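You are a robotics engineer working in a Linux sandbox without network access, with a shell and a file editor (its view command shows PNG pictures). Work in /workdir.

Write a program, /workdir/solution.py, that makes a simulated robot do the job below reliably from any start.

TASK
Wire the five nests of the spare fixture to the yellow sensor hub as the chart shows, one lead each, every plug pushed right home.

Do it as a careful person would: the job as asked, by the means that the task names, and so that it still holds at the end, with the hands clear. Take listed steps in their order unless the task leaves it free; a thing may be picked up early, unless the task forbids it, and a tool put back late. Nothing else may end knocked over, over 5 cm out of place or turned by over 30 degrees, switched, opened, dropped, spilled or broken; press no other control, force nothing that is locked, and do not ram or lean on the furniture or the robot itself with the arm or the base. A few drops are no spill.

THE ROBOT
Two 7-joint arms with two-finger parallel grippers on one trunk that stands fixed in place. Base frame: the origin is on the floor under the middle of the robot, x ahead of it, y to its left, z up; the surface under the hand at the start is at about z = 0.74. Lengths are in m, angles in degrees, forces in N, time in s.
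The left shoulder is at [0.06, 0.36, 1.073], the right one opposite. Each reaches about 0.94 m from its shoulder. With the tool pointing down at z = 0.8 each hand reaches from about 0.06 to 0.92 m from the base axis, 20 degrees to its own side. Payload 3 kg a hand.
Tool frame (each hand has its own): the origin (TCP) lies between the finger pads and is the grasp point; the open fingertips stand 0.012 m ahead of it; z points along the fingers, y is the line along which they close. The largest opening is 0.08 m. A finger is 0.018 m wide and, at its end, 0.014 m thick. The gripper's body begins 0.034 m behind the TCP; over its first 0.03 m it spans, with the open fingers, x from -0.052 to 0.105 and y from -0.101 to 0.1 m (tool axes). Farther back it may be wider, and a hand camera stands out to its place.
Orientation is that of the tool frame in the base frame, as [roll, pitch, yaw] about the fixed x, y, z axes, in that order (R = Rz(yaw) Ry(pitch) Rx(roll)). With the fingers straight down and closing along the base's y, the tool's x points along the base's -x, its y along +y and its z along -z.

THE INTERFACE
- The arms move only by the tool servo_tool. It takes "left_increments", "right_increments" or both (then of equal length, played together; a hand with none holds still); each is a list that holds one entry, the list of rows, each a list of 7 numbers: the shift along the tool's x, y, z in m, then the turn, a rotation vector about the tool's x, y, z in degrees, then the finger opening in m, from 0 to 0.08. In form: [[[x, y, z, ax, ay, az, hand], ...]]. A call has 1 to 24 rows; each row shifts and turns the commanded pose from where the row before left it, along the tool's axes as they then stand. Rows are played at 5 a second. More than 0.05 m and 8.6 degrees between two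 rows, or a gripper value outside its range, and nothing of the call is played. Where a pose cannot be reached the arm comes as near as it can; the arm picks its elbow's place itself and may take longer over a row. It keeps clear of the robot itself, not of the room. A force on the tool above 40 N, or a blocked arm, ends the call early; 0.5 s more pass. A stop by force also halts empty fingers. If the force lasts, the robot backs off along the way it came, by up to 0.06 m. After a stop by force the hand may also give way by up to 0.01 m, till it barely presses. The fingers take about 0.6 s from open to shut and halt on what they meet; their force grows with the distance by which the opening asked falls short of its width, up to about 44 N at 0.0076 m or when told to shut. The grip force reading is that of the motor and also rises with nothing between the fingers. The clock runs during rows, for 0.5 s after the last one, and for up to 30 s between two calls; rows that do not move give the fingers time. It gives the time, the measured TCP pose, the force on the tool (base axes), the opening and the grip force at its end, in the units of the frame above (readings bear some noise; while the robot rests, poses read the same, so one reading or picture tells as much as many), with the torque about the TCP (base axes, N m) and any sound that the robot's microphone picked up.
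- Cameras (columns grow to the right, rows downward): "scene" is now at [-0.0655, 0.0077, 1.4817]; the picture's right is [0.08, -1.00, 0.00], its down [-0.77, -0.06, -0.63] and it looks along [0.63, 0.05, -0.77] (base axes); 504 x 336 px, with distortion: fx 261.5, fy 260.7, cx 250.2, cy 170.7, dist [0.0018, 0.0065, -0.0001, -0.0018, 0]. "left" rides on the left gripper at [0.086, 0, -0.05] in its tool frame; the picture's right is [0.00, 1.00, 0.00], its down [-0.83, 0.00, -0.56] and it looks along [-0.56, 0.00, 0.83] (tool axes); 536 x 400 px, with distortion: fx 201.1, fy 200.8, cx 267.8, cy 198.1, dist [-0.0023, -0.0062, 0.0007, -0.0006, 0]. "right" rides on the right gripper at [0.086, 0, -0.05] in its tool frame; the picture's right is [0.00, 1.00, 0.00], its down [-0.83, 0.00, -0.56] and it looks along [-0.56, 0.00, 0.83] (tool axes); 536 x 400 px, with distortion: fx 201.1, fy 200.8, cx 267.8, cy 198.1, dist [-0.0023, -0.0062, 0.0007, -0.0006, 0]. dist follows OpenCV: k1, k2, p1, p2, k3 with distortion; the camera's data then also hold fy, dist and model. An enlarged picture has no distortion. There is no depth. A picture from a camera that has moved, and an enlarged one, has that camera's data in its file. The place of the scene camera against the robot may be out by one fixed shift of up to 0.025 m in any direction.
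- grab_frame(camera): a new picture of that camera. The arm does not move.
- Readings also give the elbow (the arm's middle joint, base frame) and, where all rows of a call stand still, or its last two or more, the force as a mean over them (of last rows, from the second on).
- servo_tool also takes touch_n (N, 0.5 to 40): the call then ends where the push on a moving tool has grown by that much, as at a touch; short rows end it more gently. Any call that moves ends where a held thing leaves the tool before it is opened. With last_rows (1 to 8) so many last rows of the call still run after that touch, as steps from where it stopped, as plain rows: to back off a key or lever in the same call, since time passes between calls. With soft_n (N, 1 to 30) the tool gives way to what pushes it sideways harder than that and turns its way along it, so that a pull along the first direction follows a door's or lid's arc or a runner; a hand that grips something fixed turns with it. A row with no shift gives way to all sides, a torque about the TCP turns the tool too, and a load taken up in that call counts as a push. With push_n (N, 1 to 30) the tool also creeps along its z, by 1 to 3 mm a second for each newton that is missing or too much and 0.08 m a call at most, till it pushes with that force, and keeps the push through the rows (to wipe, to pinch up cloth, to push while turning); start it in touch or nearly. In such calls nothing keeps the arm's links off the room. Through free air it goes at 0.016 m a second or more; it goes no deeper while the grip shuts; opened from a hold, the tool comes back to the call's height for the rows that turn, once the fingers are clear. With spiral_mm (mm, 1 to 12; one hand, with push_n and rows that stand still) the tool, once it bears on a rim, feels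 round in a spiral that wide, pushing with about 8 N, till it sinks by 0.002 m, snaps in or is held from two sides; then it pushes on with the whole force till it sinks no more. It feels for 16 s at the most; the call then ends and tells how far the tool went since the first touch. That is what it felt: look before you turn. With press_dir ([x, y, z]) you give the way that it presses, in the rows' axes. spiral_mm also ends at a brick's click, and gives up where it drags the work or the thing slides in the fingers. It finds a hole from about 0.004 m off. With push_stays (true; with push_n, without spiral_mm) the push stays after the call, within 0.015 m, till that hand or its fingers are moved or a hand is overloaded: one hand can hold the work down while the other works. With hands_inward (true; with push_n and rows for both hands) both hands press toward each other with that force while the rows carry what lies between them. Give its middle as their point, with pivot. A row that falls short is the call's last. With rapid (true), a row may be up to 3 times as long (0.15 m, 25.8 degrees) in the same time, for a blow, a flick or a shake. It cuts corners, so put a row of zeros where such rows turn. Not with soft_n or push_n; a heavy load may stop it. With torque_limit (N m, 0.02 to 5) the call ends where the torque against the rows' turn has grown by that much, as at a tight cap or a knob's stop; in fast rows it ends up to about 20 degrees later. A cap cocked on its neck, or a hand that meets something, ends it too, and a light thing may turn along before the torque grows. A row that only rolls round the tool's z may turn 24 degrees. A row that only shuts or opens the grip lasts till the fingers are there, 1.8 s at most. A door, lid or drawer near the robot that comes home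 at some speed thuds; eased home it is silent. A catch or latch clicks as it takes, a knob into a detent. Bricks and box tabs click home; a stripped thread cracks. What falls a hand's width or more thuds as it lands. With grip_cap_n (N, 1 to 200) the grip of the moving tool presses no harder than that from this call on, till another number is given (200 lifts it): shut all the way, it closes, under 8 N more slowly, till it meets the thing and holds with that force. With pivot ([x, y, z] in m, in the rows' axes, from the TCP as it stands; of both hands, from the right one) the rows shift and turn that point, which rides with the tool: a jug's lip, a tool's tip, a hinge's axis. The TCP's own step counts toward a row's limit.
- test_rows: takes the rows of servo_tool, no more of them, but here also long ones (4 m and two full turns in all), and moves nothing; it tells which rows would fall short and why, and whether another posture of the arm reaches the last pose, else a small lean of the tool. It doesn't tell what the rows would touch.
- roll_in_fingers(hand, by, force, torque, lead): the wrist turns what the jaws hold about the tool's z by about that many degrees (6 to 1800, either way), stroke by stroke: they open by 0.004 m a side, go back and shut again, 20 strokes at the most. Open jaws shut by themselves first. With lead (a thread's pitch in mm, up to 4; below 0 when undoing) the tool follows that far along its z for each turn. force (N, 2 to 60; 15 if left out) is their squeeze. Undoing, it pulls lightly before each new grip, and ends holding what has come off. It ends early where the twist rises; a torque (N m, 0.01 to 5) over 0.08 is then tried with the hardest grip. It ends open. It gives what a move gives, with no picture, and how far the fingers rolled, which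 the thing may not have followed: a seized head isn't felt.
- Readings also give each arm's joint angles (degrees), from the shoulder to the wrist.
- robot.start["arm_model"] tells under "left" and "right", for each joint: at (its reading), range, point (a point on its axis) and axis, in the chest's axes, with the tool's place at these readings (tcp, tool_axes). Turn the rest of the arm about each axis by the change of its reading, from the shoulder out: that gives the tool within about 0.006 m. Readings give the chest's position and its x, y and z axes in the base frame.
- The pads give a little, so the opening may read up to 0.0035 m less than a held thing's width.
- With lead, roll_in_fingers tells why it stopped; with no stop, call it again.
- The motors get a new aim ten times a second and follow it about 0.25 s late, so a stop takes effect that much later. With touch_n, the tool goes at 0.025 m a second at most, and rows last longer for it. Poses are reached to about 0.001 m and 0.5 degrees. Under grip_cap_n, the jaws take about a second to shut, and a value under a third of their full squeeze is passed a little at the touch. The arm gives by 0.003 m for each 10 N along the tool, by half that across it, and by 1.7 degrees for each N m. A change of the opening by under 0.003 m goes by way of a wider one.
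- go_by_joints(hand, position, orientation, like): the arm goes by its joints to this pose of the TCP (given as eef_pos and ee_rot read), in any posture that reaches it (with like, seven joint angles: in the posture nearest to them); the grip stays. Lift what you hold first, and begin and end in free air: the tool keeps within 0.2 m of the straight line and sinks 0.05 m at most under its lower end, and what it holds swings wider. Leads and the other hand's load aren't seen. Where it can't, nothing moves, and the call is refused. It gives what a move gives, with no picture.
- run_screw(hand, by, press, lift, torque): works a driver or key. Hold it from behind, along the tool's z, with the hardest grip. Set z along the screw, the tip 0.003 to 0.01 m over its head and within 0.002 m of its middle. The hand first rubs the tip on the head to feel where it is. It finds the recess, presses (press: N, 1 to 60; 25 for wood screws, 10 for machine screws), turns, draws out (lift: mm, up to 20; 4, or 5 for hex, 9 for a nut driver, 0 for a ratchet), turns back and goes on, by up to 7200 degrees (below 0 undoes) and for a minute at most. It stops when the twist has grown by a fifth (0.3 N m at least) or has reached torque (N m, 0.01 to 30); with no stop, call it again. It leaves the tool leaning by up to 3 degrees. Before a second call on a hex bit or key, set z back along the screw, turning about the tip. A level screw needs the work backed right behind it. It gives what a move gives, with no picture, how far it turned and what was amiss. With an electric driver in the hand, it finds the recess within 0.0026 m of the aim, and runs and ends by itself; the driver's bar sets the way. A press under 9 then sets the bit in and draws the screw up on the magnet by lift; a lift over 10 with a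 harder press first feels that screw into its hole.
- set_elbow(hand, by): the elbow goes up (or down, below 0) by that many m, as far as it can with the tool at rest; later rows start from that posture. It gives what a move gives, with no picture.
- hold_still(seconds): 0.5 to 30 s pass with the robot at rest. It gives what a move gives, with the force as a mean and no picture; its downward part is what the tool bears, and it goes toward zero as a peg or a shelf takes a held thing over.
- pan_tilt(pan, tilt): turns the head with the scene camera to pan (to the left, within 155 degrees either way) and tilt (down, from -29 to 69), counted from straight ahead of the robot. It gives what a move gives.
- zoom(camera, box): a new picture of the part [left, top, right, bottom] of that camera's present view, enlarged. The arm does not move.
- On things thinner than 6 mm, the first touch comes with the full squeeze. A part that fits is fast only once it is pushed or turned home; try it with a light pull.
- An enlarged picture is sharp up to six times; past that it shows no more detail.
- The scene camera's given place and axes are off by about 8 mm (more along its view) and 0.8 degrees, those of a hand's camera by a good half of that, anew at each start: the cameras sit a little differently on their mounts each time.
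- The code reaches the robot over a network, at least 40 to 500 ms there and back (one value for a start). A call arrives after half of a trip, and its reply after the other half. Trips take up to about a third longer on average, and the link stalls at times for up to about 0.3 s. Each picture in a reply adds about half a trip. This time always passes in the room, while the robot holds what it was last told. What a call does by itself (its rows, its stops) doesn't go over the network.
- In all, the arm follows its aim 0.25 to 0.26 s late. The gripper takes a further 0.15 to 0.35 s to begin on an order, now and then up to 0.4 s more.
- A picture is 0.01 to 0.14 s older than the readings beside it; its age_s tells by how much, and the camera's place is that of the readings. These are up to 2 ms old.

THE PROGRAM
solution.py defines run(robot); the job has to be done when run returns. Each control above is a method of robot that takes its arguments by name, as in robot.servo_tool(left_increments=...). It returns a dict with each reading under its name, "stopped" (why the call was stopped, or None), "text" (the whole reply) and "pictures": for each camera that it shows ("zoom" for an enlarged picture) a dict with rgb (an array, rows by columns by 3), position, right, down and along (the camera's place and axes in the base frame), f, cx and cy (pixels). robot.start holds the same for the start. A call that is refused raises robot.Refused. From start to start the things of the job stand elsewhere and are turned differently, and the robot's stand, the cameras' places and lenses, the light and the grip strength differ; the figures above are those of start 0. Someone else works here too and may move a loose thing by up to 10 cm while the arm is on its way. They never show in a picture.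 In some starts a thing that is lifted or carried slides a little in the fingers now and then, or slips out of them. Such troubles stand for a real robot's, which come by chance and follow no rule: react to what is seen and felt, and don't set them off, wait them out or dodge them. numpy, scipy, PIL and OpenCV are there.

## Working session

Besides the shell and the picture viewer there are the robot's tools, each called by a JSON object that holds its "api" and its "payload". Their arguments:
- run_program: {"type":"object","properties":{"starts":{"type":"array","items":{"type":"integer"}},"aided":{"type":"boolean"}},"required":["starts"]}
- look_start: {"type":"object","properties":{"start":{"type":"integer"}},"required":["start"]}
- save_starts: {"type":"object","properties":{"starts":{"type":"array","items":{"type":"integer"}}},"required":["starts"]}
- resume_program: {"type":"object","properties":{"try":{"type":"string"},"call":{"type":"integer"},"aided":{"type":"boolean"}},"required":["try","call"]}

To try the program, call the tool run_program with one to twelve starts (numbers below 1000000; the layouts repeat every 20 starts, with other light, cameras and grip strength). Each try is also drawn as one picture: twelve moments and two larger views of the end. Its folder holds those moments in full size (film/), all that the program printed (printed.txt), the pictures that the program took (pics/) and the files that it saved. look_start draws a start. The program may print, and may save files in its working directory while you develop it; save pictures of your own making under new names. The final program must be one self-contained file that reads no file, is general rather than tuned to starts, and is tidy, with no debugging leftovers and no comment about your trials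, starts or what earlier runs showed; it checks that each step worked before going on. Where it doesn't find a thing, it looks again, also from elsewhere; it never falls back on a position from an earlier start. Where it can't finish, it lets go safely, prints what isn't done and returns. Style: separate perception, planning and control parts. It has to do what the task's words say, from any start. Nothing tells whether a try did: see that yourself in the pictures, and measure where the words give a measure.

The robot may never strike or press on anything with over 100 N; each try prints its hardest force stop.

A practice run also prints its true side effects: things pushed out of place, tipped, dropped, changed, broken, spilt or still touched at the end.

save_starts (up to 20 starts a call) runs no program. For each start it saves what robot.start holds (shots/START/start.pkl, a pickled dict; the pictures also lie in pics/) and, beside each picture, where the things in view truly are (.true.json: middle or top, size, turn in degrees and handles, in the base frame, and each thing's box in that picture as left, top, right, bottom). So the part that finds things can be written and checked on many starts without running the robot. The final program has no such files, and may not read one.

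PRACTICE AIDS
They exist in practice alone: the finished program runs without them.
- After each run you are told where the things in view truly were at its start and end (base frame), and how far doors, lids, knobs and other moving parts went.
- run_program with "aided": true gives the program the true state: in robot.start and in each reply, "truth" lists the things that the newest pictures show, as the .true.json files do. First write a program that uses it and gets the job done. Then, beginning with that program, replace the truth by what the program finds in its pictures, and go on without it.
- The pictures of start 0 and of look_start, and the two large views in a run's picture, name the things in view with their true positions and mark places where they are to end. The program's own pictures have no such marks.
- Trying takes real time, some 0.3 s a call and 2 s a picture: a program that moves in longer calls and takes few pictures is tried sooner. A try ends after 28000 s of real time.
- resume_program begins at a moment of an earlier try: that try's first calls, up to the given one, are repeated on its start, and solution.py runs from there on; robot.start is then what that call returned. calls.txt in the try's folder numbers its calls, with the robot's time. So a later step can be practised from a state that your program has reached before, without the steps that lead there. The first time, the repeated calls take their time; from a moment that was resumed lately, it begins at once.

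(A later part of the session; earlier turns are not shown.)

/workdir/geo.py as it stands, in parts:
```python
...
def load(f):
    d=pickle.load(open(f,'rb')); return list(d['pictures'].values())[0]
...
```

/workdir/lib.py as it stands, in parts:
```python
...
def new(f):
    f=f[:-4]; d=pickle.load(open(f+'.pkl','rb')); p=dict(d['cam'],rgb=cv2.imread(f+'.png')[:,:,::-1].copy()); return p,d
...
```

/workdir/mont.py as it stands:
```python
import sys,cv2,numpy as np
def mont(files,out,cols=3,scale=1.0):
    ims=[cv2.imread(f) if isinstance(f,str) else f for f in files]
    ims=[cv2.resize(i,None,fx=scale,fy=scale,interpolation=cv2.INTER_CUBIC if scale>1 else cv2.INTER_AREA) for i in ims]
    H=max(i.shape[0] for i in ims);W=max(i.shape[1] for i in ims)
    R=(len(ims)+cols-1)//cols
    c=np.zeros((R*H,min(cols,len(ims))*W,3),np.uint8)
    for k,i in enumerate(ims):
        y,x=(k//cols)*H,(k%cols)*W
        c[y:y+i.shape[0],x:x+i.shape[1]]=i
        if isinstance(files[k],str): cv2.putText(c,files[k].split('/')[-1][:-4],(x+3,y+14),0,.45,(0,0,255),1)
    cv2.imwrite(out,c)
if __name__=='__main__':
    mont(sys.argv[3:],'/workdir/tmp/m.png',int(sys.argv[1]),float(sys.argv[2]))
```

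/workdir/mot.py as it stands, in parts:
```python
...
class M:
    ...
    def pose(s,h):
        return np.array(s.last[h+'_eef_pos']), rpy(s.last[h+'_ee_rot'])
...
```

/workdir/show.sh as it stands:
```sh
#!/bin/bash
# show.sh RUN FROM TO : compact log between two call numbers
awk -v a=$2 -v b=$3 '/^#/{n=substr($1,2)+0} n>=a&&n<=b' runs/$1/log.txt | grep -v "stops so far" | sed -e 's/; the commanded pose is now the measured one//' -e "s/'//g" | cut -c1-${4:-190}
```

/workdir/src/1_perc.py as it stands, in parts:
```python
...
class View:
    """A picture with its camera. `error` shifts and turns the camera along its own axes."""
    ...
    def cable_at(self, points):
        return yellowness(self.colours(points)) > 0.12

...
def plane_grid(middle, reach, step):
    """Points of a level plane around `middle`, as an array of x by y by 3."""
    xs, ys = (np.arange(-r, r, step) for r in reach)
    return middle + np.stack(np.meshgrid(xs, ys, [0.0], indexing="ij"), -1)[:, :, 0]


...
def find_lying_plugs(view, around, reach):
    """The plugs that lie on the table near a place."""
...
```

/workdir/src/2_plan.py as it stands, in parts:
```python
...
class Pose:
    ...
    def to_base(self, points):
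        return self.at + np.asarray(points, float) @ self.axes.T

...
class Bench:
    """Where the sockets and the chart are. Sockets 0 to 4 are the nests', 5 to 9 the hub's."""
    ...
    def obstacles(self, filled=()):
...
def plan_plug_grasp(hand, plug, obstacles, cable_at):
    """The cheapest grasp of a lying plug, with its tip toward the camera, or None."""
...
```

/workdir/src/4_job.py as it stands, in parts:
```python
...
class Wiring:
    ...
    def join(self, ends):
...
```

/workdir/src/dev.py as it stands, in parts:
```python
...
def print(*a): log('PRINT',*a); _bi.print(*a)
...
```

```bash
cd /workdir && cat t13.py lib.py && time python3 t13.py 2>&1 | tail -40
```

```text
from lib import *
for s in (21,22,23,24,28,32,33,35,38,39):
    S,foot,err=pickle.load(open(f'runs/020_start{s}/bench.pkl','rb')); out=[]
    lines=[l.split() for l in open(f'runs/020_start{s}/log.txt') if l.startswith(' HOME')]
    for l in lines:
        f=glob.glob(f'runs/020_start{s}/p/{l[1]}*png')[0]; p,d=new(f); h=f[:-4].split('_')[-1]; v=View(p,err[h])
        xy=np.array([int(l[3].strip('[,')),int(l[4].strip(']'))])/1000; mouth=S[np.linalg.norm(S[:,:2]-xy,axis=1).argmin()]
        g=[Plug(mouth + (PLUG_LENGTH / 2 - depth) * UP, -UP) for depth in (PIN_LENGTH, 0.007, 0.002)]
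        plug,share=best_fit([v],g,(0.001, 0.001, 0.004), (2, 2, 2))
        out.append(f"{1000*(mouth[2]-plug.at(0)[2]):.1f}({share:.1f}){'' if l[-1]=='[0.79]' else l[-1]}")
    print(s,' '.join(out))
import pickle,glob,time,sys
exec(''.join(open(f'/workdir/src/{n}.py').read() for n in('0_head','1_perc','2_plan')))
def old(f):
    d=pickle.load(open(f,'rb')); return list(d['pictures'].values())[0],d
def new(f):
    f=f[:-4]; d=pickle.load(open(f+'.pkl','rb')); p=dict(d['cam'],rgb=cv2.imread(f+'.png')[:,:,::-1].copy()); return p,d
def mm(x): return np.round(np.array(x,float)*1000,1).tolist()
np.set_printoptions(suppress=True,linewidth=170,precision=4)
def T(d): return [t for t in d['truth'] if t['name']=='sensor plug']
def tc(q): return q.at(.028)
def in_tool(p,st,h):
    R=Rotation.from_euler('xyz',st[h+'_ee_rot'],degrees=True).as_matrix(); o=np.array(st[h+'_eef_pos'])
    return dict(p,position=(p['position']-o)@R,**{k:p[k]@R for k in('right','down','along')}),R,o
def draw(v,plugs,cols=((0,0,255),(0,255,0),(255,0,0)),im=None):
    im=v.rgb[:,:,::-1].copy() if im is None else im
    for q,c in zip(plugs,cols):
        for u in v.project(plug_outline(q,v.eye)[0]): cv2.circle(im,tuple(np.round(u*16).astype(int).tolist()),20,c,-1,cv2.LINE_AA,4)
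    return im
from mont import mont
21 11.9(0.8) 12.2(0.8) 12.1(0.8) 12.7(0.7) 12.1(0.8) 11.0(0.8) 11.2(0.8) 12.9(0.7) 13.3(0.8) 12.7(0.8)
22 11.6(0.7) 12.6(0.9) 12.7(0.8) 12.6(0.7) 12.4(0.7) 13.4(0.8) 11.4(0.8) 12.5(0.9) 11.7(0.8) 11.8(0.8)
23 11.1(0.8) 12.0(0.8) 12.1(0.8) 11.9(0.7) 11.9(0.7) 12.4(0.8) 13.0(0.8) 13.1(0.8) 13.3(0.8) 12.6(0.8)
24 12.9(0.9) 11.6(0.8) 12.0(0.8) 12.0(0.7) 12.1(0.6) 12.8(0.8) 13.0(0.9) 12.3(0.8) 12.9(0.8) 12.3(0.8)
28 12.4(0.8) 12.0(0.8) 12.2(0.8) 12.6(0.7) 12.2(0.8) 13.7(0.9) 13.4(0.8) 8.3(0.9)[0.794] 12.0(0.7) 12.5(0.7) 7.8(0.8)[0.794] 8.2(0.8)[0.794] 8.2(0.8)[0.794] 12.4(0.8) 12.9(0.8) 12.1(0.8) 12.2(0.6) 12.1(0.8) 13.4(0.9) 13.4(0.8) 10.9(0.6) 11.9(0.7) 12.3(0.8)
32 10.4(0.7) 11.4(0.7) 11.5(0.8) 11.8(0.7) 11.2(0.8) 12.4(0.9) 7.3(0.9)[0.794] 12.3(0.8) 12.7(0.6) 12.7(0.8) 5.0(0.7)[0.794] 8.7(0.8)[0.794]
33 11.7(0.8) 11.5(0.8) 12.1(0.8) 11.9(0.8) 10.1(0.5) 12.8(0.9) 13.2(0.8) 12.2(0.8) 12.7(0.8) 11.9(0.8)
35 11.9(0.7) 11.5(0.9) 11.8(0.8) 12.3(0.7) 11.6(0.6) 13.3(0.9) 12.9(0.8) 9.7(0.8) 12.6(0.8) 12.0(0.8)
38 12.0(0.7) 11.3(0.8) 11.9(0.8) 12.0(0.7) 12.1(0.9) 12.2(0.9) 12.5(0.8) 11.7(0.8) 12.8(0.7) 12.5(0.8)
39 11.8(0.7) 12.4(0.8) 11.8(0.8) 12.2(0.8) 12.5(0.8) 12.4(0.9) 12.2(0.8) 13.1(0.9) 12.7(0.8) 12.5(0.8)
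real	0m10.136s
user	0m8.474s
sys	0m0.195s
```

```bash
cd /workdir && for s in 20 26 30 36; do echo "== $s"; grep -E "AFTER|PRINT|END|passed its limit|out of reach|thud" runs/021_start$s/log.txt | cut -c1-170; done; ls runs/021_start30; ls runs/021_start30/film
```

```text
== 20
AFTER [[0.476, 0.505, 1.012], [0.477, 0.524, 0.856], [0.464, 0.458, 0.911]]
AFTER left [[0.489, 0.512, 1.011], [0.527, 0.537, 0.859], [0.471, 0.465, 0.908]]
AFTER right [[0.498, 0.517, 1.013], [0.56, 0.545, 0.868], [0.486, 0.49, 0.906]]
AFTER []
AFTER left []
AFTER right []
   TEXT left hand out of reach, approached as far as the arm can: row 5 (row 5: the arm would meet the robot's body; short by 0.003 m and 1.0 degrees)
   TEXT left hand out of reach, approached as far as the arm can: row 2 (row 2: the arm would meet the robot's body; short by 0.004 m and 2.0 degrees)
   TEXT left hand out of reach, approached as far as the arm can: row 2 (row 2: the arm would meet the robot's body; short by 0.005 m and 2.0 degrees)
PRINT a move ended early: out of reach
   TEXT left hand out of reach, approached as far as the arm can: row 1 (row 1: the arm would meet the robot's body; short by 0.011 m and 0.0 degrees)
   TEXT left hand out of reach, approached as far as the arm can: row 1 (row 1: the arm would meet the robot's body; short by 0.01 m and 0.0 degrees)
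   TEXT left hand out of reach, approached as far as the arm can: row 1 (row 1: the arm would meet the robot's body; short by 0.011 m and 0.0 degrees)
   TEXT left hand out of reach, approached as far as the arm can: row 11 (row 11: the arm would meet the robot's body; short by 0.012 m and 6.0 degrees)
   TEXT left hand out of reach, approached as far as the arm can: row 2 (row 2: the arm would meet the robot's body; short by 0.006 m and 3.0 degrees)
   TEXT left hand out of reach, approached as far as the arm can: row 2 (row 2: the arm would meet the robot's body; short by 0.006 m and 3.0 degrees)
AFTER []
AFTER left []
AFTER right []
AFTER []
AFTER left []
AFTER right []
PRINT All five leads are wired.
END 519.6
== 26
   TEXT left hand out of reach, approached as far as the arm can: row 3 (row 3: the arm would meet the robot's body; short by 0.005 m and 0.0 degrees)
   TEXT left hand out of reach, approached as far as the arm can: row 2 (row 2: the arm would meet the robot's body; short by 0.024 m and 0.0 degrees)
   TEXT left hand out of reach, approached as far as the arm can: row 1 (row 1: the arm would meet the robot's body; short by 0.004 m and 0.0 degrees)
PRINT a move ended early: out of reach
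   TEXT left hand out of reach, approached as far as the arm can: row 6 (row 6: the arm would meet the robot's body; short by 0.018 m and 0.0 degrees)
AFTER []
AFTER left []
AFTER right []
AFTER []
AFTER left []
AFTER right []
AFTER []
AFTER left []
AFTER right []
PRINT the lead has slipped out
PRINT All five leads are wired.
END 471.7
== 30
   TEXT stopped in row 5 (left hand): the force on the tool passed its limit at 40 N (the readings are from after the stop); the commanded pose is now the measured one
AFTER [[0.474, 0.494, 1.018], [0.435, 0.494, 0.856], [0.505, 0.444, 0.935]]
AFTER left [[0.493, 0.498, 1.014], [0.503, 0.504, 0.848], [0.52, 0.461, 0.933]]
AFTER right [[0.503, 0.505, 1.014], [0.548, 0.524, 0.853], [0.51, 0.478, 0.929]]
AFTER []
AFTER left []
AFTER right []
AFTER [[0.481, 0.486, 1.026], [0.486, 0.536, 0.922], [0.464, 0.447, 0.876]]
AFTER left [[0.485, 0.492, 1.026], [0.518, 0.549, 0.924], [0.46, 0.468, 0.876]]
AFTER right [[0.491, 0.496, 1.026], [0.534, 0.548, 0.927], [0.476, 0.492, 0.876]]
AFTER [[0.385, 0.488, 1.023], [0.443, 0.485, 0.928], [0.347, 0.467, 0.871]]
AFTER left [[0.383, 0.49, 1.025], [0.443, 0.497, 0.927], [0.343, 0.47, 0.875]]
AFTER right [[0.388, 0.493, 1.023], [0.441, 0.51, 0.928], [0.364, 0.484, 0.868]]
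   TEXT heard: thud, thud, thud
   TEXT heard: thud
AFTER []
AFTER left []
AFTER right []
PRINT All five leads are wired.
END 570.7
== 36
   TEXT left hand out of reach, approached as far as the arm can: row 12 (row 12: the arm would meet the robot's body; short by 0.003 m and 4.0 degrees)
   TEXT left hand out of reach, approached as far as the arm can: row 1 (row 1: the arm would meet the robot's body; short by 0.005 m and 4.0 degrees)
   TEXT left hand out of reach, approached as far as the arm can: row 1 (row 1: the arm would meet the robot's body; short by 0.005 m and 4.0 degrees)
   TEXT left hand out of reach, approached as far as the arm can: row 6 (row 6: the arm would meet the robot's body; short by 0.016 m and 0.0 degrees)
AFTER []
AFTER left []
AFTER right []
AFTER []
AFTER left []
AFTER right []
AFTER [[0.482, 0.5, 1.014], [0.491, 0.537, 0.86], [0.495, 0.475, 0.913]]
AFTER left [[0.48, 0.499, 1.014], [0.481, 0.532, 0.86], [0.492, 0.475, 0.913]]
AFTER right [[0.479, 0.497, 1.014], [0.47, 0.525, 0.859], [0.503, 0.474, 0.914]]
AFTER []
AFTER left []
AFTER right []
PRINT All five leads are wired.
END 574.6
bench.pkl
cal.pkl
calls.txt
film
film.png
log.txt
p
pics
printed.txt
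solution.py
00_0s.png
01_15s.png
02_51s.png
03_76s.png
04_102s.png
05_150s.png
06_189s.png
07_267s.png
08_337s.png
09_418s.png
10_556s.png
11_571s.png
```

```bash
cd /workdir && ./show.sh 021_start20 36 75 170; ls runs/021_start20/p | sed -n 8,40p; cat mont.py
```

```text
#38 t70.7 _w/lay_out_anew/glide  L7 [359,489,977] F[0,0,0] g80.2 J[-6,-35,-15,166,-25,47,-91]
#41 t75.5 _w/lay_out_anew/glide  L15 [307,456,977] F[0,-1,0] g80.2 J[-15,-42,-1,170,-9,59,-41]
#44 t80.2 _w/lay_out_anew/glide  L15 [359,458,976] F[0,0,1] g80.2 J[-2,-36,-15,167,-19,48,-92]
#45 t84.0 _w/lay_out_anew/glide  L15 [410,457,976] F[0,0,0] g80.2 J[11,-32,-30,164,-29,37,-143]
#48 t89.4 _w/lay_out_anew/glide  L18 [360,341,968] F[0,-1,1] g80.2 J[4,-24,21,162,-35,65,-45]
 CABLE 0050 83 [358.8, 427.6, 740.0] ([350.3, 356.0, 744.2], [429.9, 450.9, 744.8])
#51 t94.6 _w/lay_out_anew/glide  L12 [402,357,998] F[0,0,1] g22.4 J[11,-32,-12,160,-8,51,-98]
#52 t96.8 _w/lay_out_anew/close_on_table/glide  L8 [401,358,812] F[0,-1,0] g22.4 J[16,4,-14,165,4,10,-108]
#53 t98.2 _w/lay_out_anew/close_on_table/glide  L4 [402,359,774] F[0,-2,0] g22.4 J[8,13,-4,163,15,2,-116]
#55 t101.4 _w/lay_out_anew/close_on_table/glide {touch_n: 3} L8 [402,356,756] F[0,-1,0] g22.4 J[5,18,0,162,16,0,-117]
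#56 t103.0 _w/lay_out_anew/close_on_table/glide {touch_n: 3} L7 [403,356,752] F[0,0,1] g22.4 J[4,19,0,161,16,0,-117]
   TEXT stopped in row 5 (left hand): touch
#59 t106.2 _w/lay_out_anew/close_on_table/glide  L2 [403,356,752] F[0,0,0] g22.4 J[4,19,0,161,16,0,-117]
#60 t107.8 _w/lay_out_anew/close_on_table/grip  L3 [403,357,754] F[0,0,0] g3.4 J[4,18,0,161,16,0,-117]
#62 t113.9 _w/lay_out_anew/lift/glide {touch_n: 5} L11 [403,357,853] F[0,0,-1] g3.3 J[15,-5,-15,166,-5,19,-101]
#63 t124.0 _w/lay_out_anew/lift/glide {touch_n: 5} L22 [403,357,1064] F[1,-1,-1] g2.9 J[10,-45,-10,162,-10,50,-97]
#64 t134.1 _w/lay_out_anew/lift/glide {touch_n: 5} L22 [402,358,1278] F[0,0,-1] g2.6 J[12,-53,-7,140,-9,68,-97]
#65 t135.1 _w/lay_out_anew/lay_down/park/glide  R2 [450,-501,1100] F[0,0,-1] g80.0 J[16,-29,-32,139,-16,67,-96]
#66 t138.5 _w/lay_out_anew/lay_down/glide  L14 [557,404,1308] F[0,0,0] g2.3 J[13,-30,-15,125,-8,48,-96]
#67 t141.9 _w/lay_out_anew/lay_down/glide  L14 [711,452,1339] F[0,0,-1] g2.3 J[16,-4,-24,102,6,37,-102]
#68 t145.9 _w/lay_out_anew/lay_down/glide  L17 [641,451,1160] F[0,0,-1] g2.2 J[14,-10,-23,126,1,32,-100]
#69 t149.9 _w/lay_out_anew/lay_down/glide  L17 [572,450,980] F[-1,0,0] g2.2 J[13,-3,-24,141,3,26,-103]
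#70 t153.9 _w/lay_out_anew/lay_down/glide  L17 [503,449,798] F[0,1,1] g2.6 J[8,18,-17,145,18,18,-114]
#71 t156.4 _w/lay_out_anew/lay_down/put_down/glide  L10 [392,449,798] F[-1,0,0] g2.6 J[6,8,-16,164,19,8,-118]
#72 t159.2 _w/lay_out_anew/lay_down/put_down/glide {touch_n: 2.5} L9 [393,448,758] F[0,0,-1] g2.6 J[-4,18,-1,160,34,1,-130]
#73 t162.4 _w/lay_out_anew/lay_down/put_down/glide  L11 [392,449,798] F[-1,0,1] g14.4 J[8,8,-18,164,20,8,-119]
#74 t165.0 _w/lay_out_anew/lay_down/put_down/park/rise/glide  L10 [391,450,1028] F[0,1,-1] g14.4 J[9,-37,-24,157,-16,58,-91]
#75 t166.6 _w/lay_out_anew/lay_down/put_down/park/glide  L5 [446,501,1096] F[0,-1,0] g79.9 J[11,-28,-28,140,-13,66,-98]
AFTER [[0.476, 0.505, 1.012], [0.477, 0.524, 0.856], [0.464, 0.458, 0.911]]
AFTER left [[0.489, 0.512, 1.011], [0.527, 0.537, 0.859], [0.471, 0.465, 0.908]]
AFTER right [[0.498, 0.517, 1.013], [0.56, 0.545, 0.868], [0.486, 0.49, 0.906]]
0011_g-survey-measure_sockets_left.png
0014_g-survey-measure_sockets_left.pkl
0014_g-survey-measure_sockets_left.png
0020_g-survey-measure_sockets_right.pkl
0020_g-survey-measure_sockets_right.png
0023_g-survey-measure_sockets_right.pkl
0023_g-survey-measure_sockets_right.png
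0026_g-survey-measure_sockets_right.pkl
0026_g-survey-measure_sockets_right.png
0029_g-survey-measure_sockets_right.pkl
0029_g-survey-measure_sockets_right.png
0033_g-survey-study_chart_scene.pkl
0033_g-survey-study_chart_scene.png
0034_g-survey-study_chart_scene.pkl
0034_g-survey-study_chart_scene.png
0036__w-table_views_scene.pkl
0036__w-table_views_scene.png
0037__w-table_views_scene.pkl
0037__w-table_views_scene.png
0040__w-lay_out_anew_left.pkl
0040__w-lay_out_anew_left.png
0043__w-lay_out_anew_left.pkl
0043__w-lay_out_anew_left.png
0047__w-lay_out_anew_left.pkl
0047__w-lay_out_anew_left.png
0050__w-lay_out_anew_left.pkl
0050__w-lay_out_anew_left.png
0076__w_scene.pkl
0076__w_scene.png
0077__w_left.pkl
0077__w_left.png
0078__w_right.pkl
0078__w_right.png
import sys,cv2,numpy as np
def mont(files,out,cols=3,scale=1.0):
    ims=[cv2.imread(f) if isinstance(f,str) else f for f in files]
    ims=[cv2.resize(i,None,fx=scale,fy=scale,interpolation=cv2.INTER_CUBIC if scale>1 else cv2.INTER_AREA) for i in ims]
    H=max(i.shape[0] for i in ims);W=max(i.shape[1] for i in ims)
    R=(len(ims)+cols-1)//cols
    c=np.zeros((R*H,min(cols,len(ims))*W,3),np.uint8)
    for k,i in enumerate(ims):
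        y,x=(k//cols)*H,(k%cols)*W
        c[y:y+i.shape[0],x:x+i.shape[1]]=i
        if isinstance(files[k],str): cv2.putText(c,files[k].split('/')[-1][:-4],(x+3,y+14),0,.45,(0,0,255),1)
    cv2.imwrite(out,c)
if __name__=='__main__':
    mont(sys.argv[3:],'/workdir/tmp/m.png',int(sys.argv[1]),float(sys.argv[2]))
```

```bash
cd /workdir && python3 mont.py 3 1.1 runs/021_start20/p/0036*png runs/021_start20/p/0076*png runs/021_start20/p/0077*png $(ls runs/021_start30/p/*_w_scene.png | sed -n '1p;3p') $(ls runs/021_start30/p/*_w_left.png | sed -n '1p;3p;4p') $(ls runs/021_start36/p/*_w_left.png | sed -n '3p')
```

```text
(no output)
```

View /workdir/tmp/m.png

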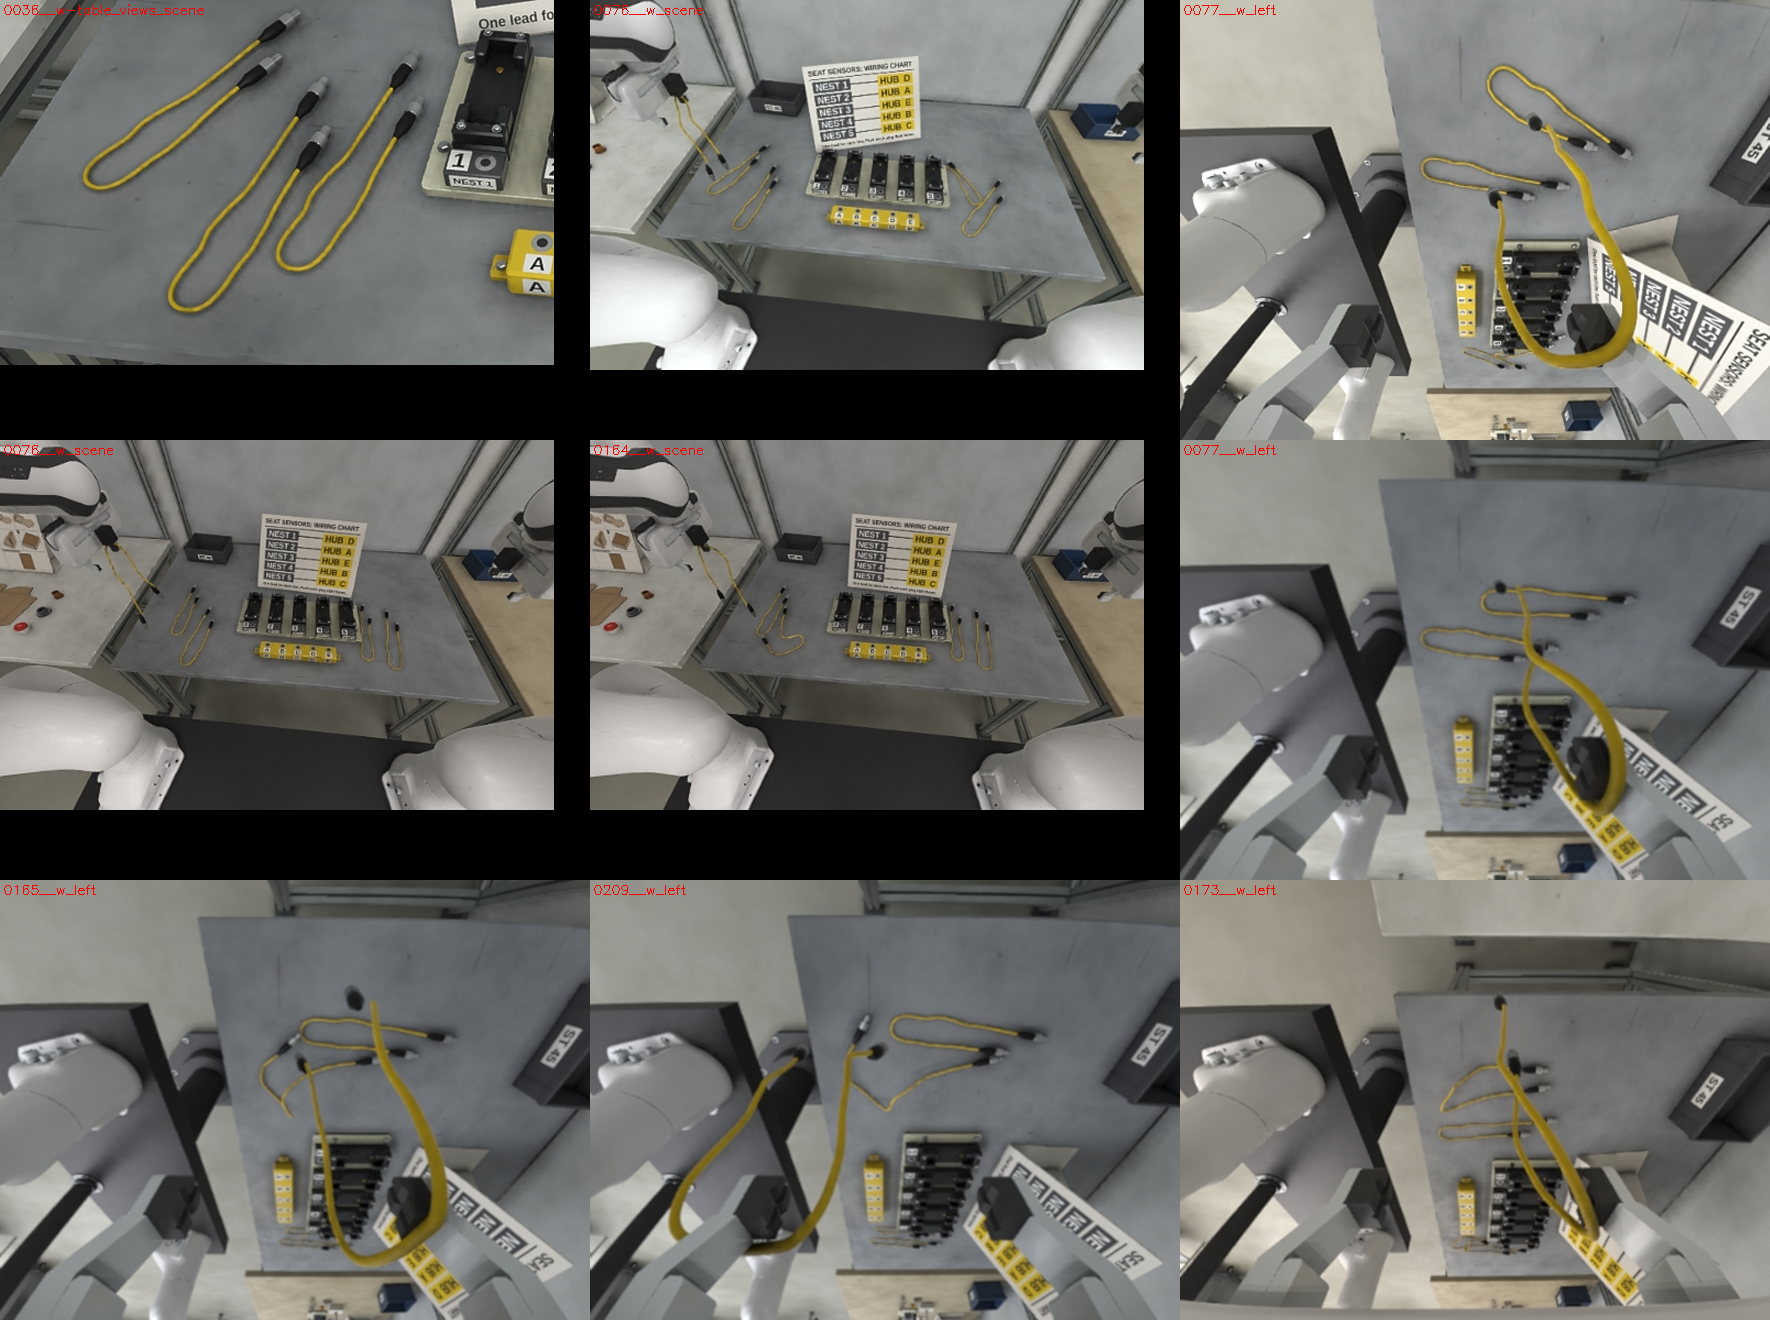

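```bash
cd /workdir && python3 - <<'E'
import cv2,glob,numpy as np
from mont import mont
ims=[]
for f in ['runs/021_start20/p/0077__w_left.png','runs/021_start30/p/0077__w_left.png','runs/021_start30/p/0165__w_left.png','runs/021_start30/p/0209__w_left.png','runs/021_start36/p/0173__w_left.png']:
    i=cv2.imread(f); ims.append(cv2.resize(i[220:400,40:500],None,fx=1.9,fy=1.9,interpolation=cv2.INTER_CUBIC))
i=cv2.imread('runs/021_start30/p/0076__w_scene.png'); ims.append(cv2.resize(i[30:150,0:200],None,fx=2.85,fy=2.85,interpolation=cv2.INTER_CUBIC))
mont(ims,'tmp/m.png',2,1)
E
cat t11.py; ls runs/021_start30/pics | head
```

```text
from lib import *
import sys
for f in sorted(glob.glob(f'runs/{sys.argv[1]}_start*/p/*in_fingers*png')):
    d=pickle.load(open(f[:-4]+'.pkl','rb')); st=d['state']
    h=f[:-4].split('_')[-1]
    out=[]
    if not .012<st[h+'_finger_gap']<.016: continue
    R=Rotation.from_euler('xyz',st[h+'_ee_rot'],degrees=True).as_matrix(); o=np.array(st[h+'_eef_pos'])
    for l in d['truth'] or []:
        if l['name']=='sensor lead':
            for c in l['corners']:
                q=(np.array(c)-o)@R*1000
                if -150<q[2]<-20 and abs(q[1])<70 and q[0]>-100: out.append(tuple(int(round(x)) for x in q))
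    print(f[9:].split('/')[0],f.split('/')[-1][:4],'catch' if 'catch' in f else 'plug',h[0],out)
000_left.json
000_left.png
000_right.json
000_right.png
000_scene.json
000_scene.png
003_scene.json
003_scene.png
007_left.json
007_left.png
```

View /workdir/tmp/m.png

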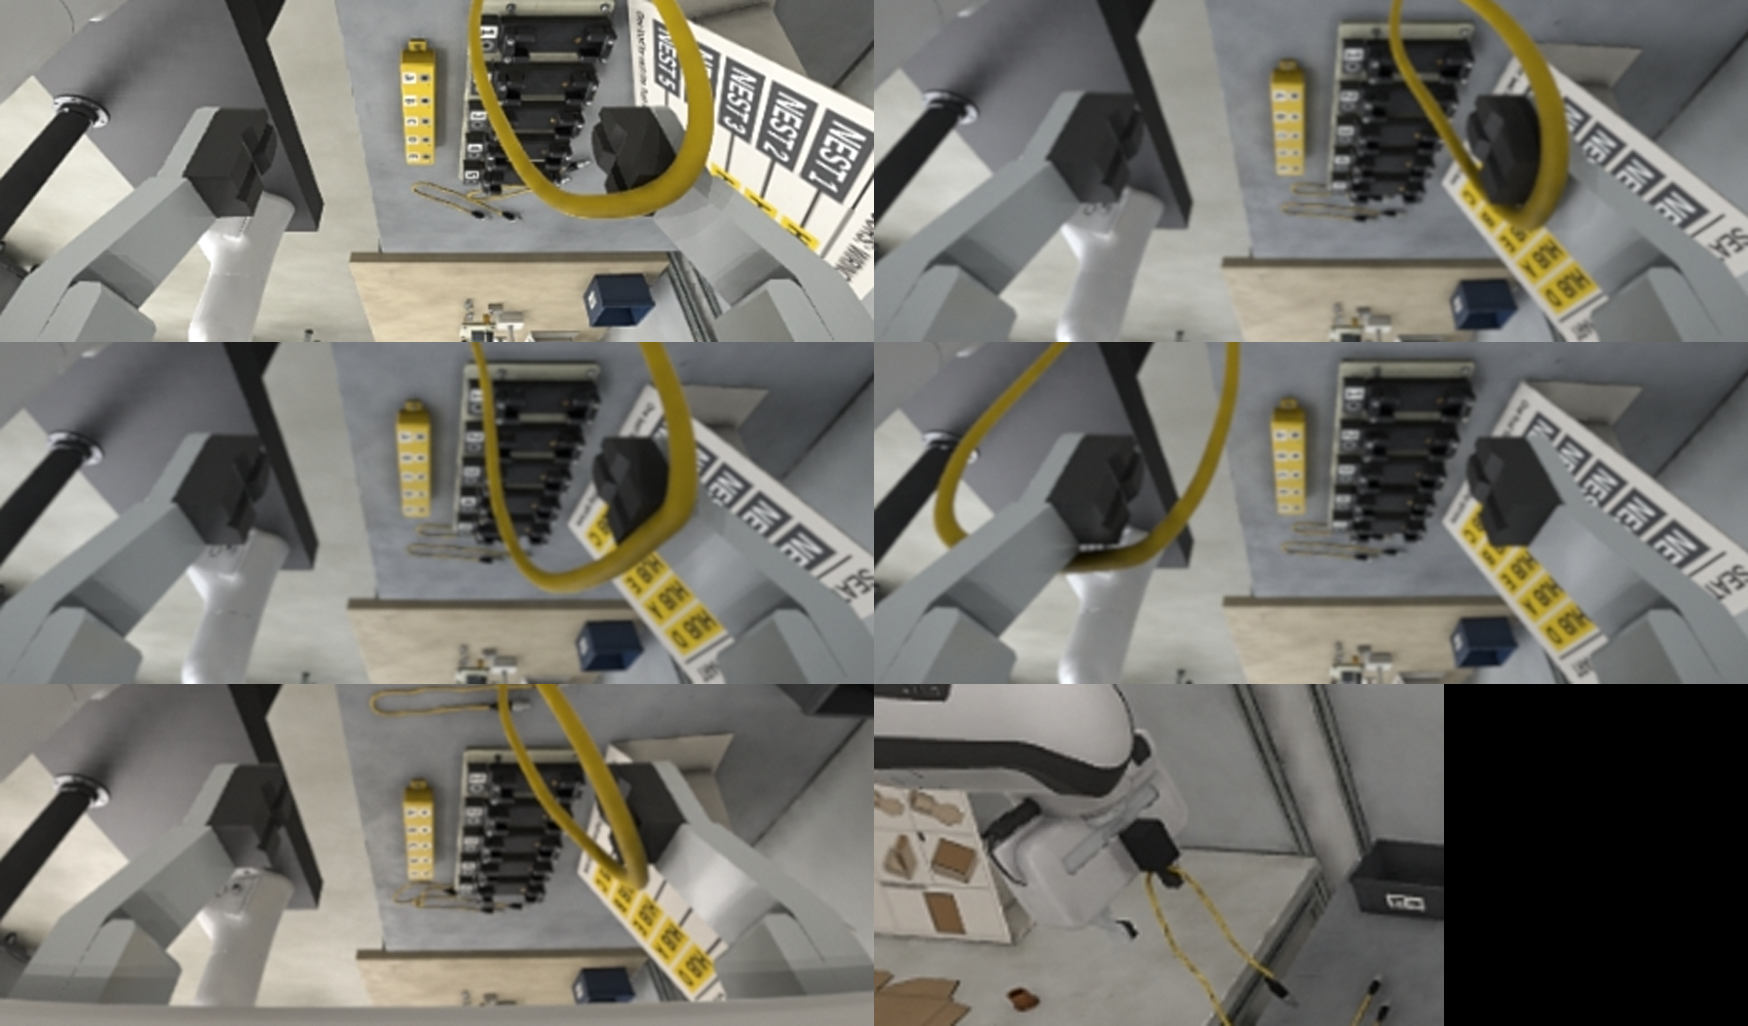

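```bash
cd /workdir && grep -E "PRINT|LYING|heard|END" runs/021_start22/log.txt | cut -c1-250; ls runs/021_start22/p | grep -E "table_views|take_plug" | grep png; python3 mont.py 4 0.85 $(ls runs/021_start22/p/*png | grep -E "table_views|take_plug") runs/021_start22/film/0[5-9]*.png runs/021_start22/film/11*
```

```text
 LYING 0038 4 of 4 ['[820, 298] h-14 err[10.2, 5.0, -0.1]', '[669, 352] h-0 err[8.4, 5.8, -0.1]', '[753, 276] h-14 err[9.0, 4.5, -0.1]', '[609, 315] h1 err[8.3, 5.7, -0.0]']
 LYING 0038 2 of 4 ['[692, -301] h-25 err[9.7, -3.2, -0.1]', '[763, -291] h-23 err[11.0, -2.6, -0.1]']
 LYING 0042 2 of 2 ['[793, -234] h16 err[0.8, 1.2, 0.3]', '[752, -288] h-23 err[0.4, 0.5, 0.1]']
   TEXT heard: snap
   TEXT heard: snap
 LYING 0155 9 of 5 ['[820, 298] h-14 err[9.2, -72.1, -0.0]', '[753, 276] h-14 err[9.1, 4.5, -0.2]', '[669, 352] h-0 err[8.6, 5.9, -0.1]', '[609, 315] h1 err[8.1, 5.7, -0.0]', '[599, 142] h-1 err[-17.1, 39.4, -43.0]', '[671, 211] h-128 err[-74.1, -61.
 LYING 0155 1 of 2 ['[804, -236] h17 err[11.7, -1.3, -1.1]']
 LYING 0159 1 of 1 ['[660, 346] h1 err[-0.3, -0.8, -0.0]']
   TEXT heard: snap
   TEXT heard: snap
PRINT All five leads are wired.
END 624.6
0037__w-pick-table_views_scene.png
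0038__w-pick-table_views_scene.png
0042__w-pick-take_plug_right.png
0154__w-pick-table_views_scene.png
0155__w-pick-table_views_scene.png
0159__w-pick-take_plug_left.png
```

View /workdir/tmp/m.png

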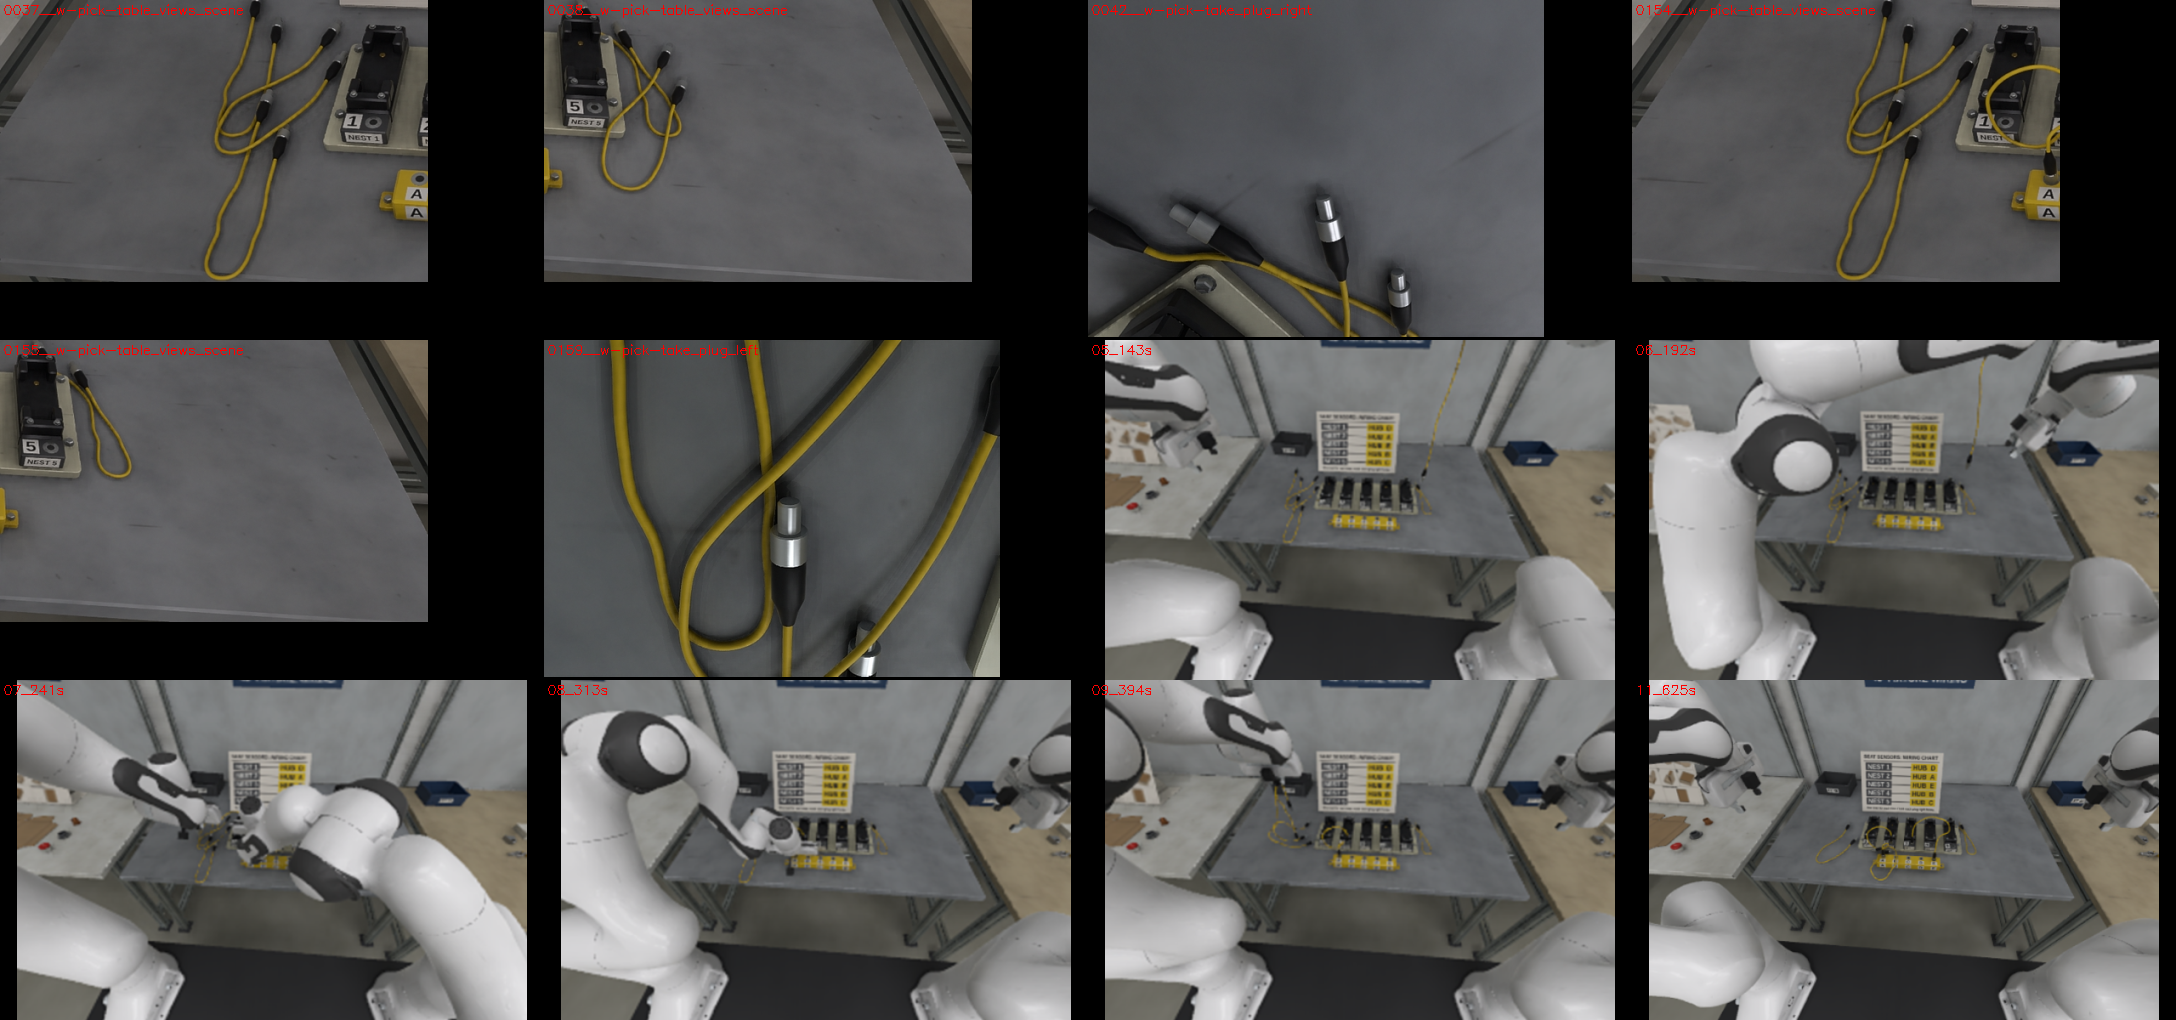

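```bash
cd /workdir && cat > t14.py <<'E'
from lib import *
from multiprocessing import Pool
def one(f):
    run=f.split('/p/')[0]; S,foot,err=pickle.load(open(run+'/bench.pkl','rb')); b=Bench(S,foot)
    p,d=new(f); h=f[:-4].split('_')[-1]; v=View(p,err[h])
    at=np.array(d['state'][h+'_eef_pos']); at[2]=.747
    seen=find_lying_plugs(v,at,(.06,.06))
    g=min(filter(None,[plan_plug_grasp(h,q,b.obstacles(),v.cable_at) for q in seen]),key=lambda g:g.cost,default=None)
    if g is None: return run[5:]+' None'
    sw=plane_grid(np.array([0, 0, 0.009]), (0.011, g.opening / 2 + 0.016), 0.002).reshape(-1, 3)
    sw2=plane_grid(np.array([0, 0, 0.009]), (0.011, g.opening / 2), 0.002).reshape(-1, 3)
    return f"{run[5:]}/{f.split('/p/')[1][:4]} {g.cost:.1f} cable {60*v.cable_at(g.pose.to_base(sw)).mean():.1f} inner {60*v.cable_at(g.pose.to_base(sw2)).mean():.1f}"
fs=sorted(glob.glob('runs/02[01]_*/p/*take_plug*png'))
with Pool(8) as P: out=P.map(one,fs)
print(len(out)); print('\n'.join(o for o in out if 'None' in o or float(o.split()[1])>1.2))
E
nproc; time python3 t14.py
```

```text
2
76
020_start21/0042 2.6 cable 0.0 inner 0.0
020_start22/0186 3.0 cable 4.0 inner 8.6
020_start22/0303 1.3 cable 0.0 inner 0.0
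020_start22/0416 3.0 cable 0.0 inner 0.0
020_start22/0433 3.0 cable 0.0 inner 0.0
020_start23/0276 1.6 cable 0.0 inner 0.0
020_start24/0045 1.6 cable 0.0 inner 0.0
020_start24/0524 2.0 cable 0.0 inner 0.0
020_start33/0398 2.0 cable 0.0 inner 0.0
020_start39/0280 1.6 cable 0.0 inner 0.0
021_start22/0159 3.0 cable 4.0 inner 8.6
real	0m11.460s
user	0m22.197s
sys	0m0.236s
```

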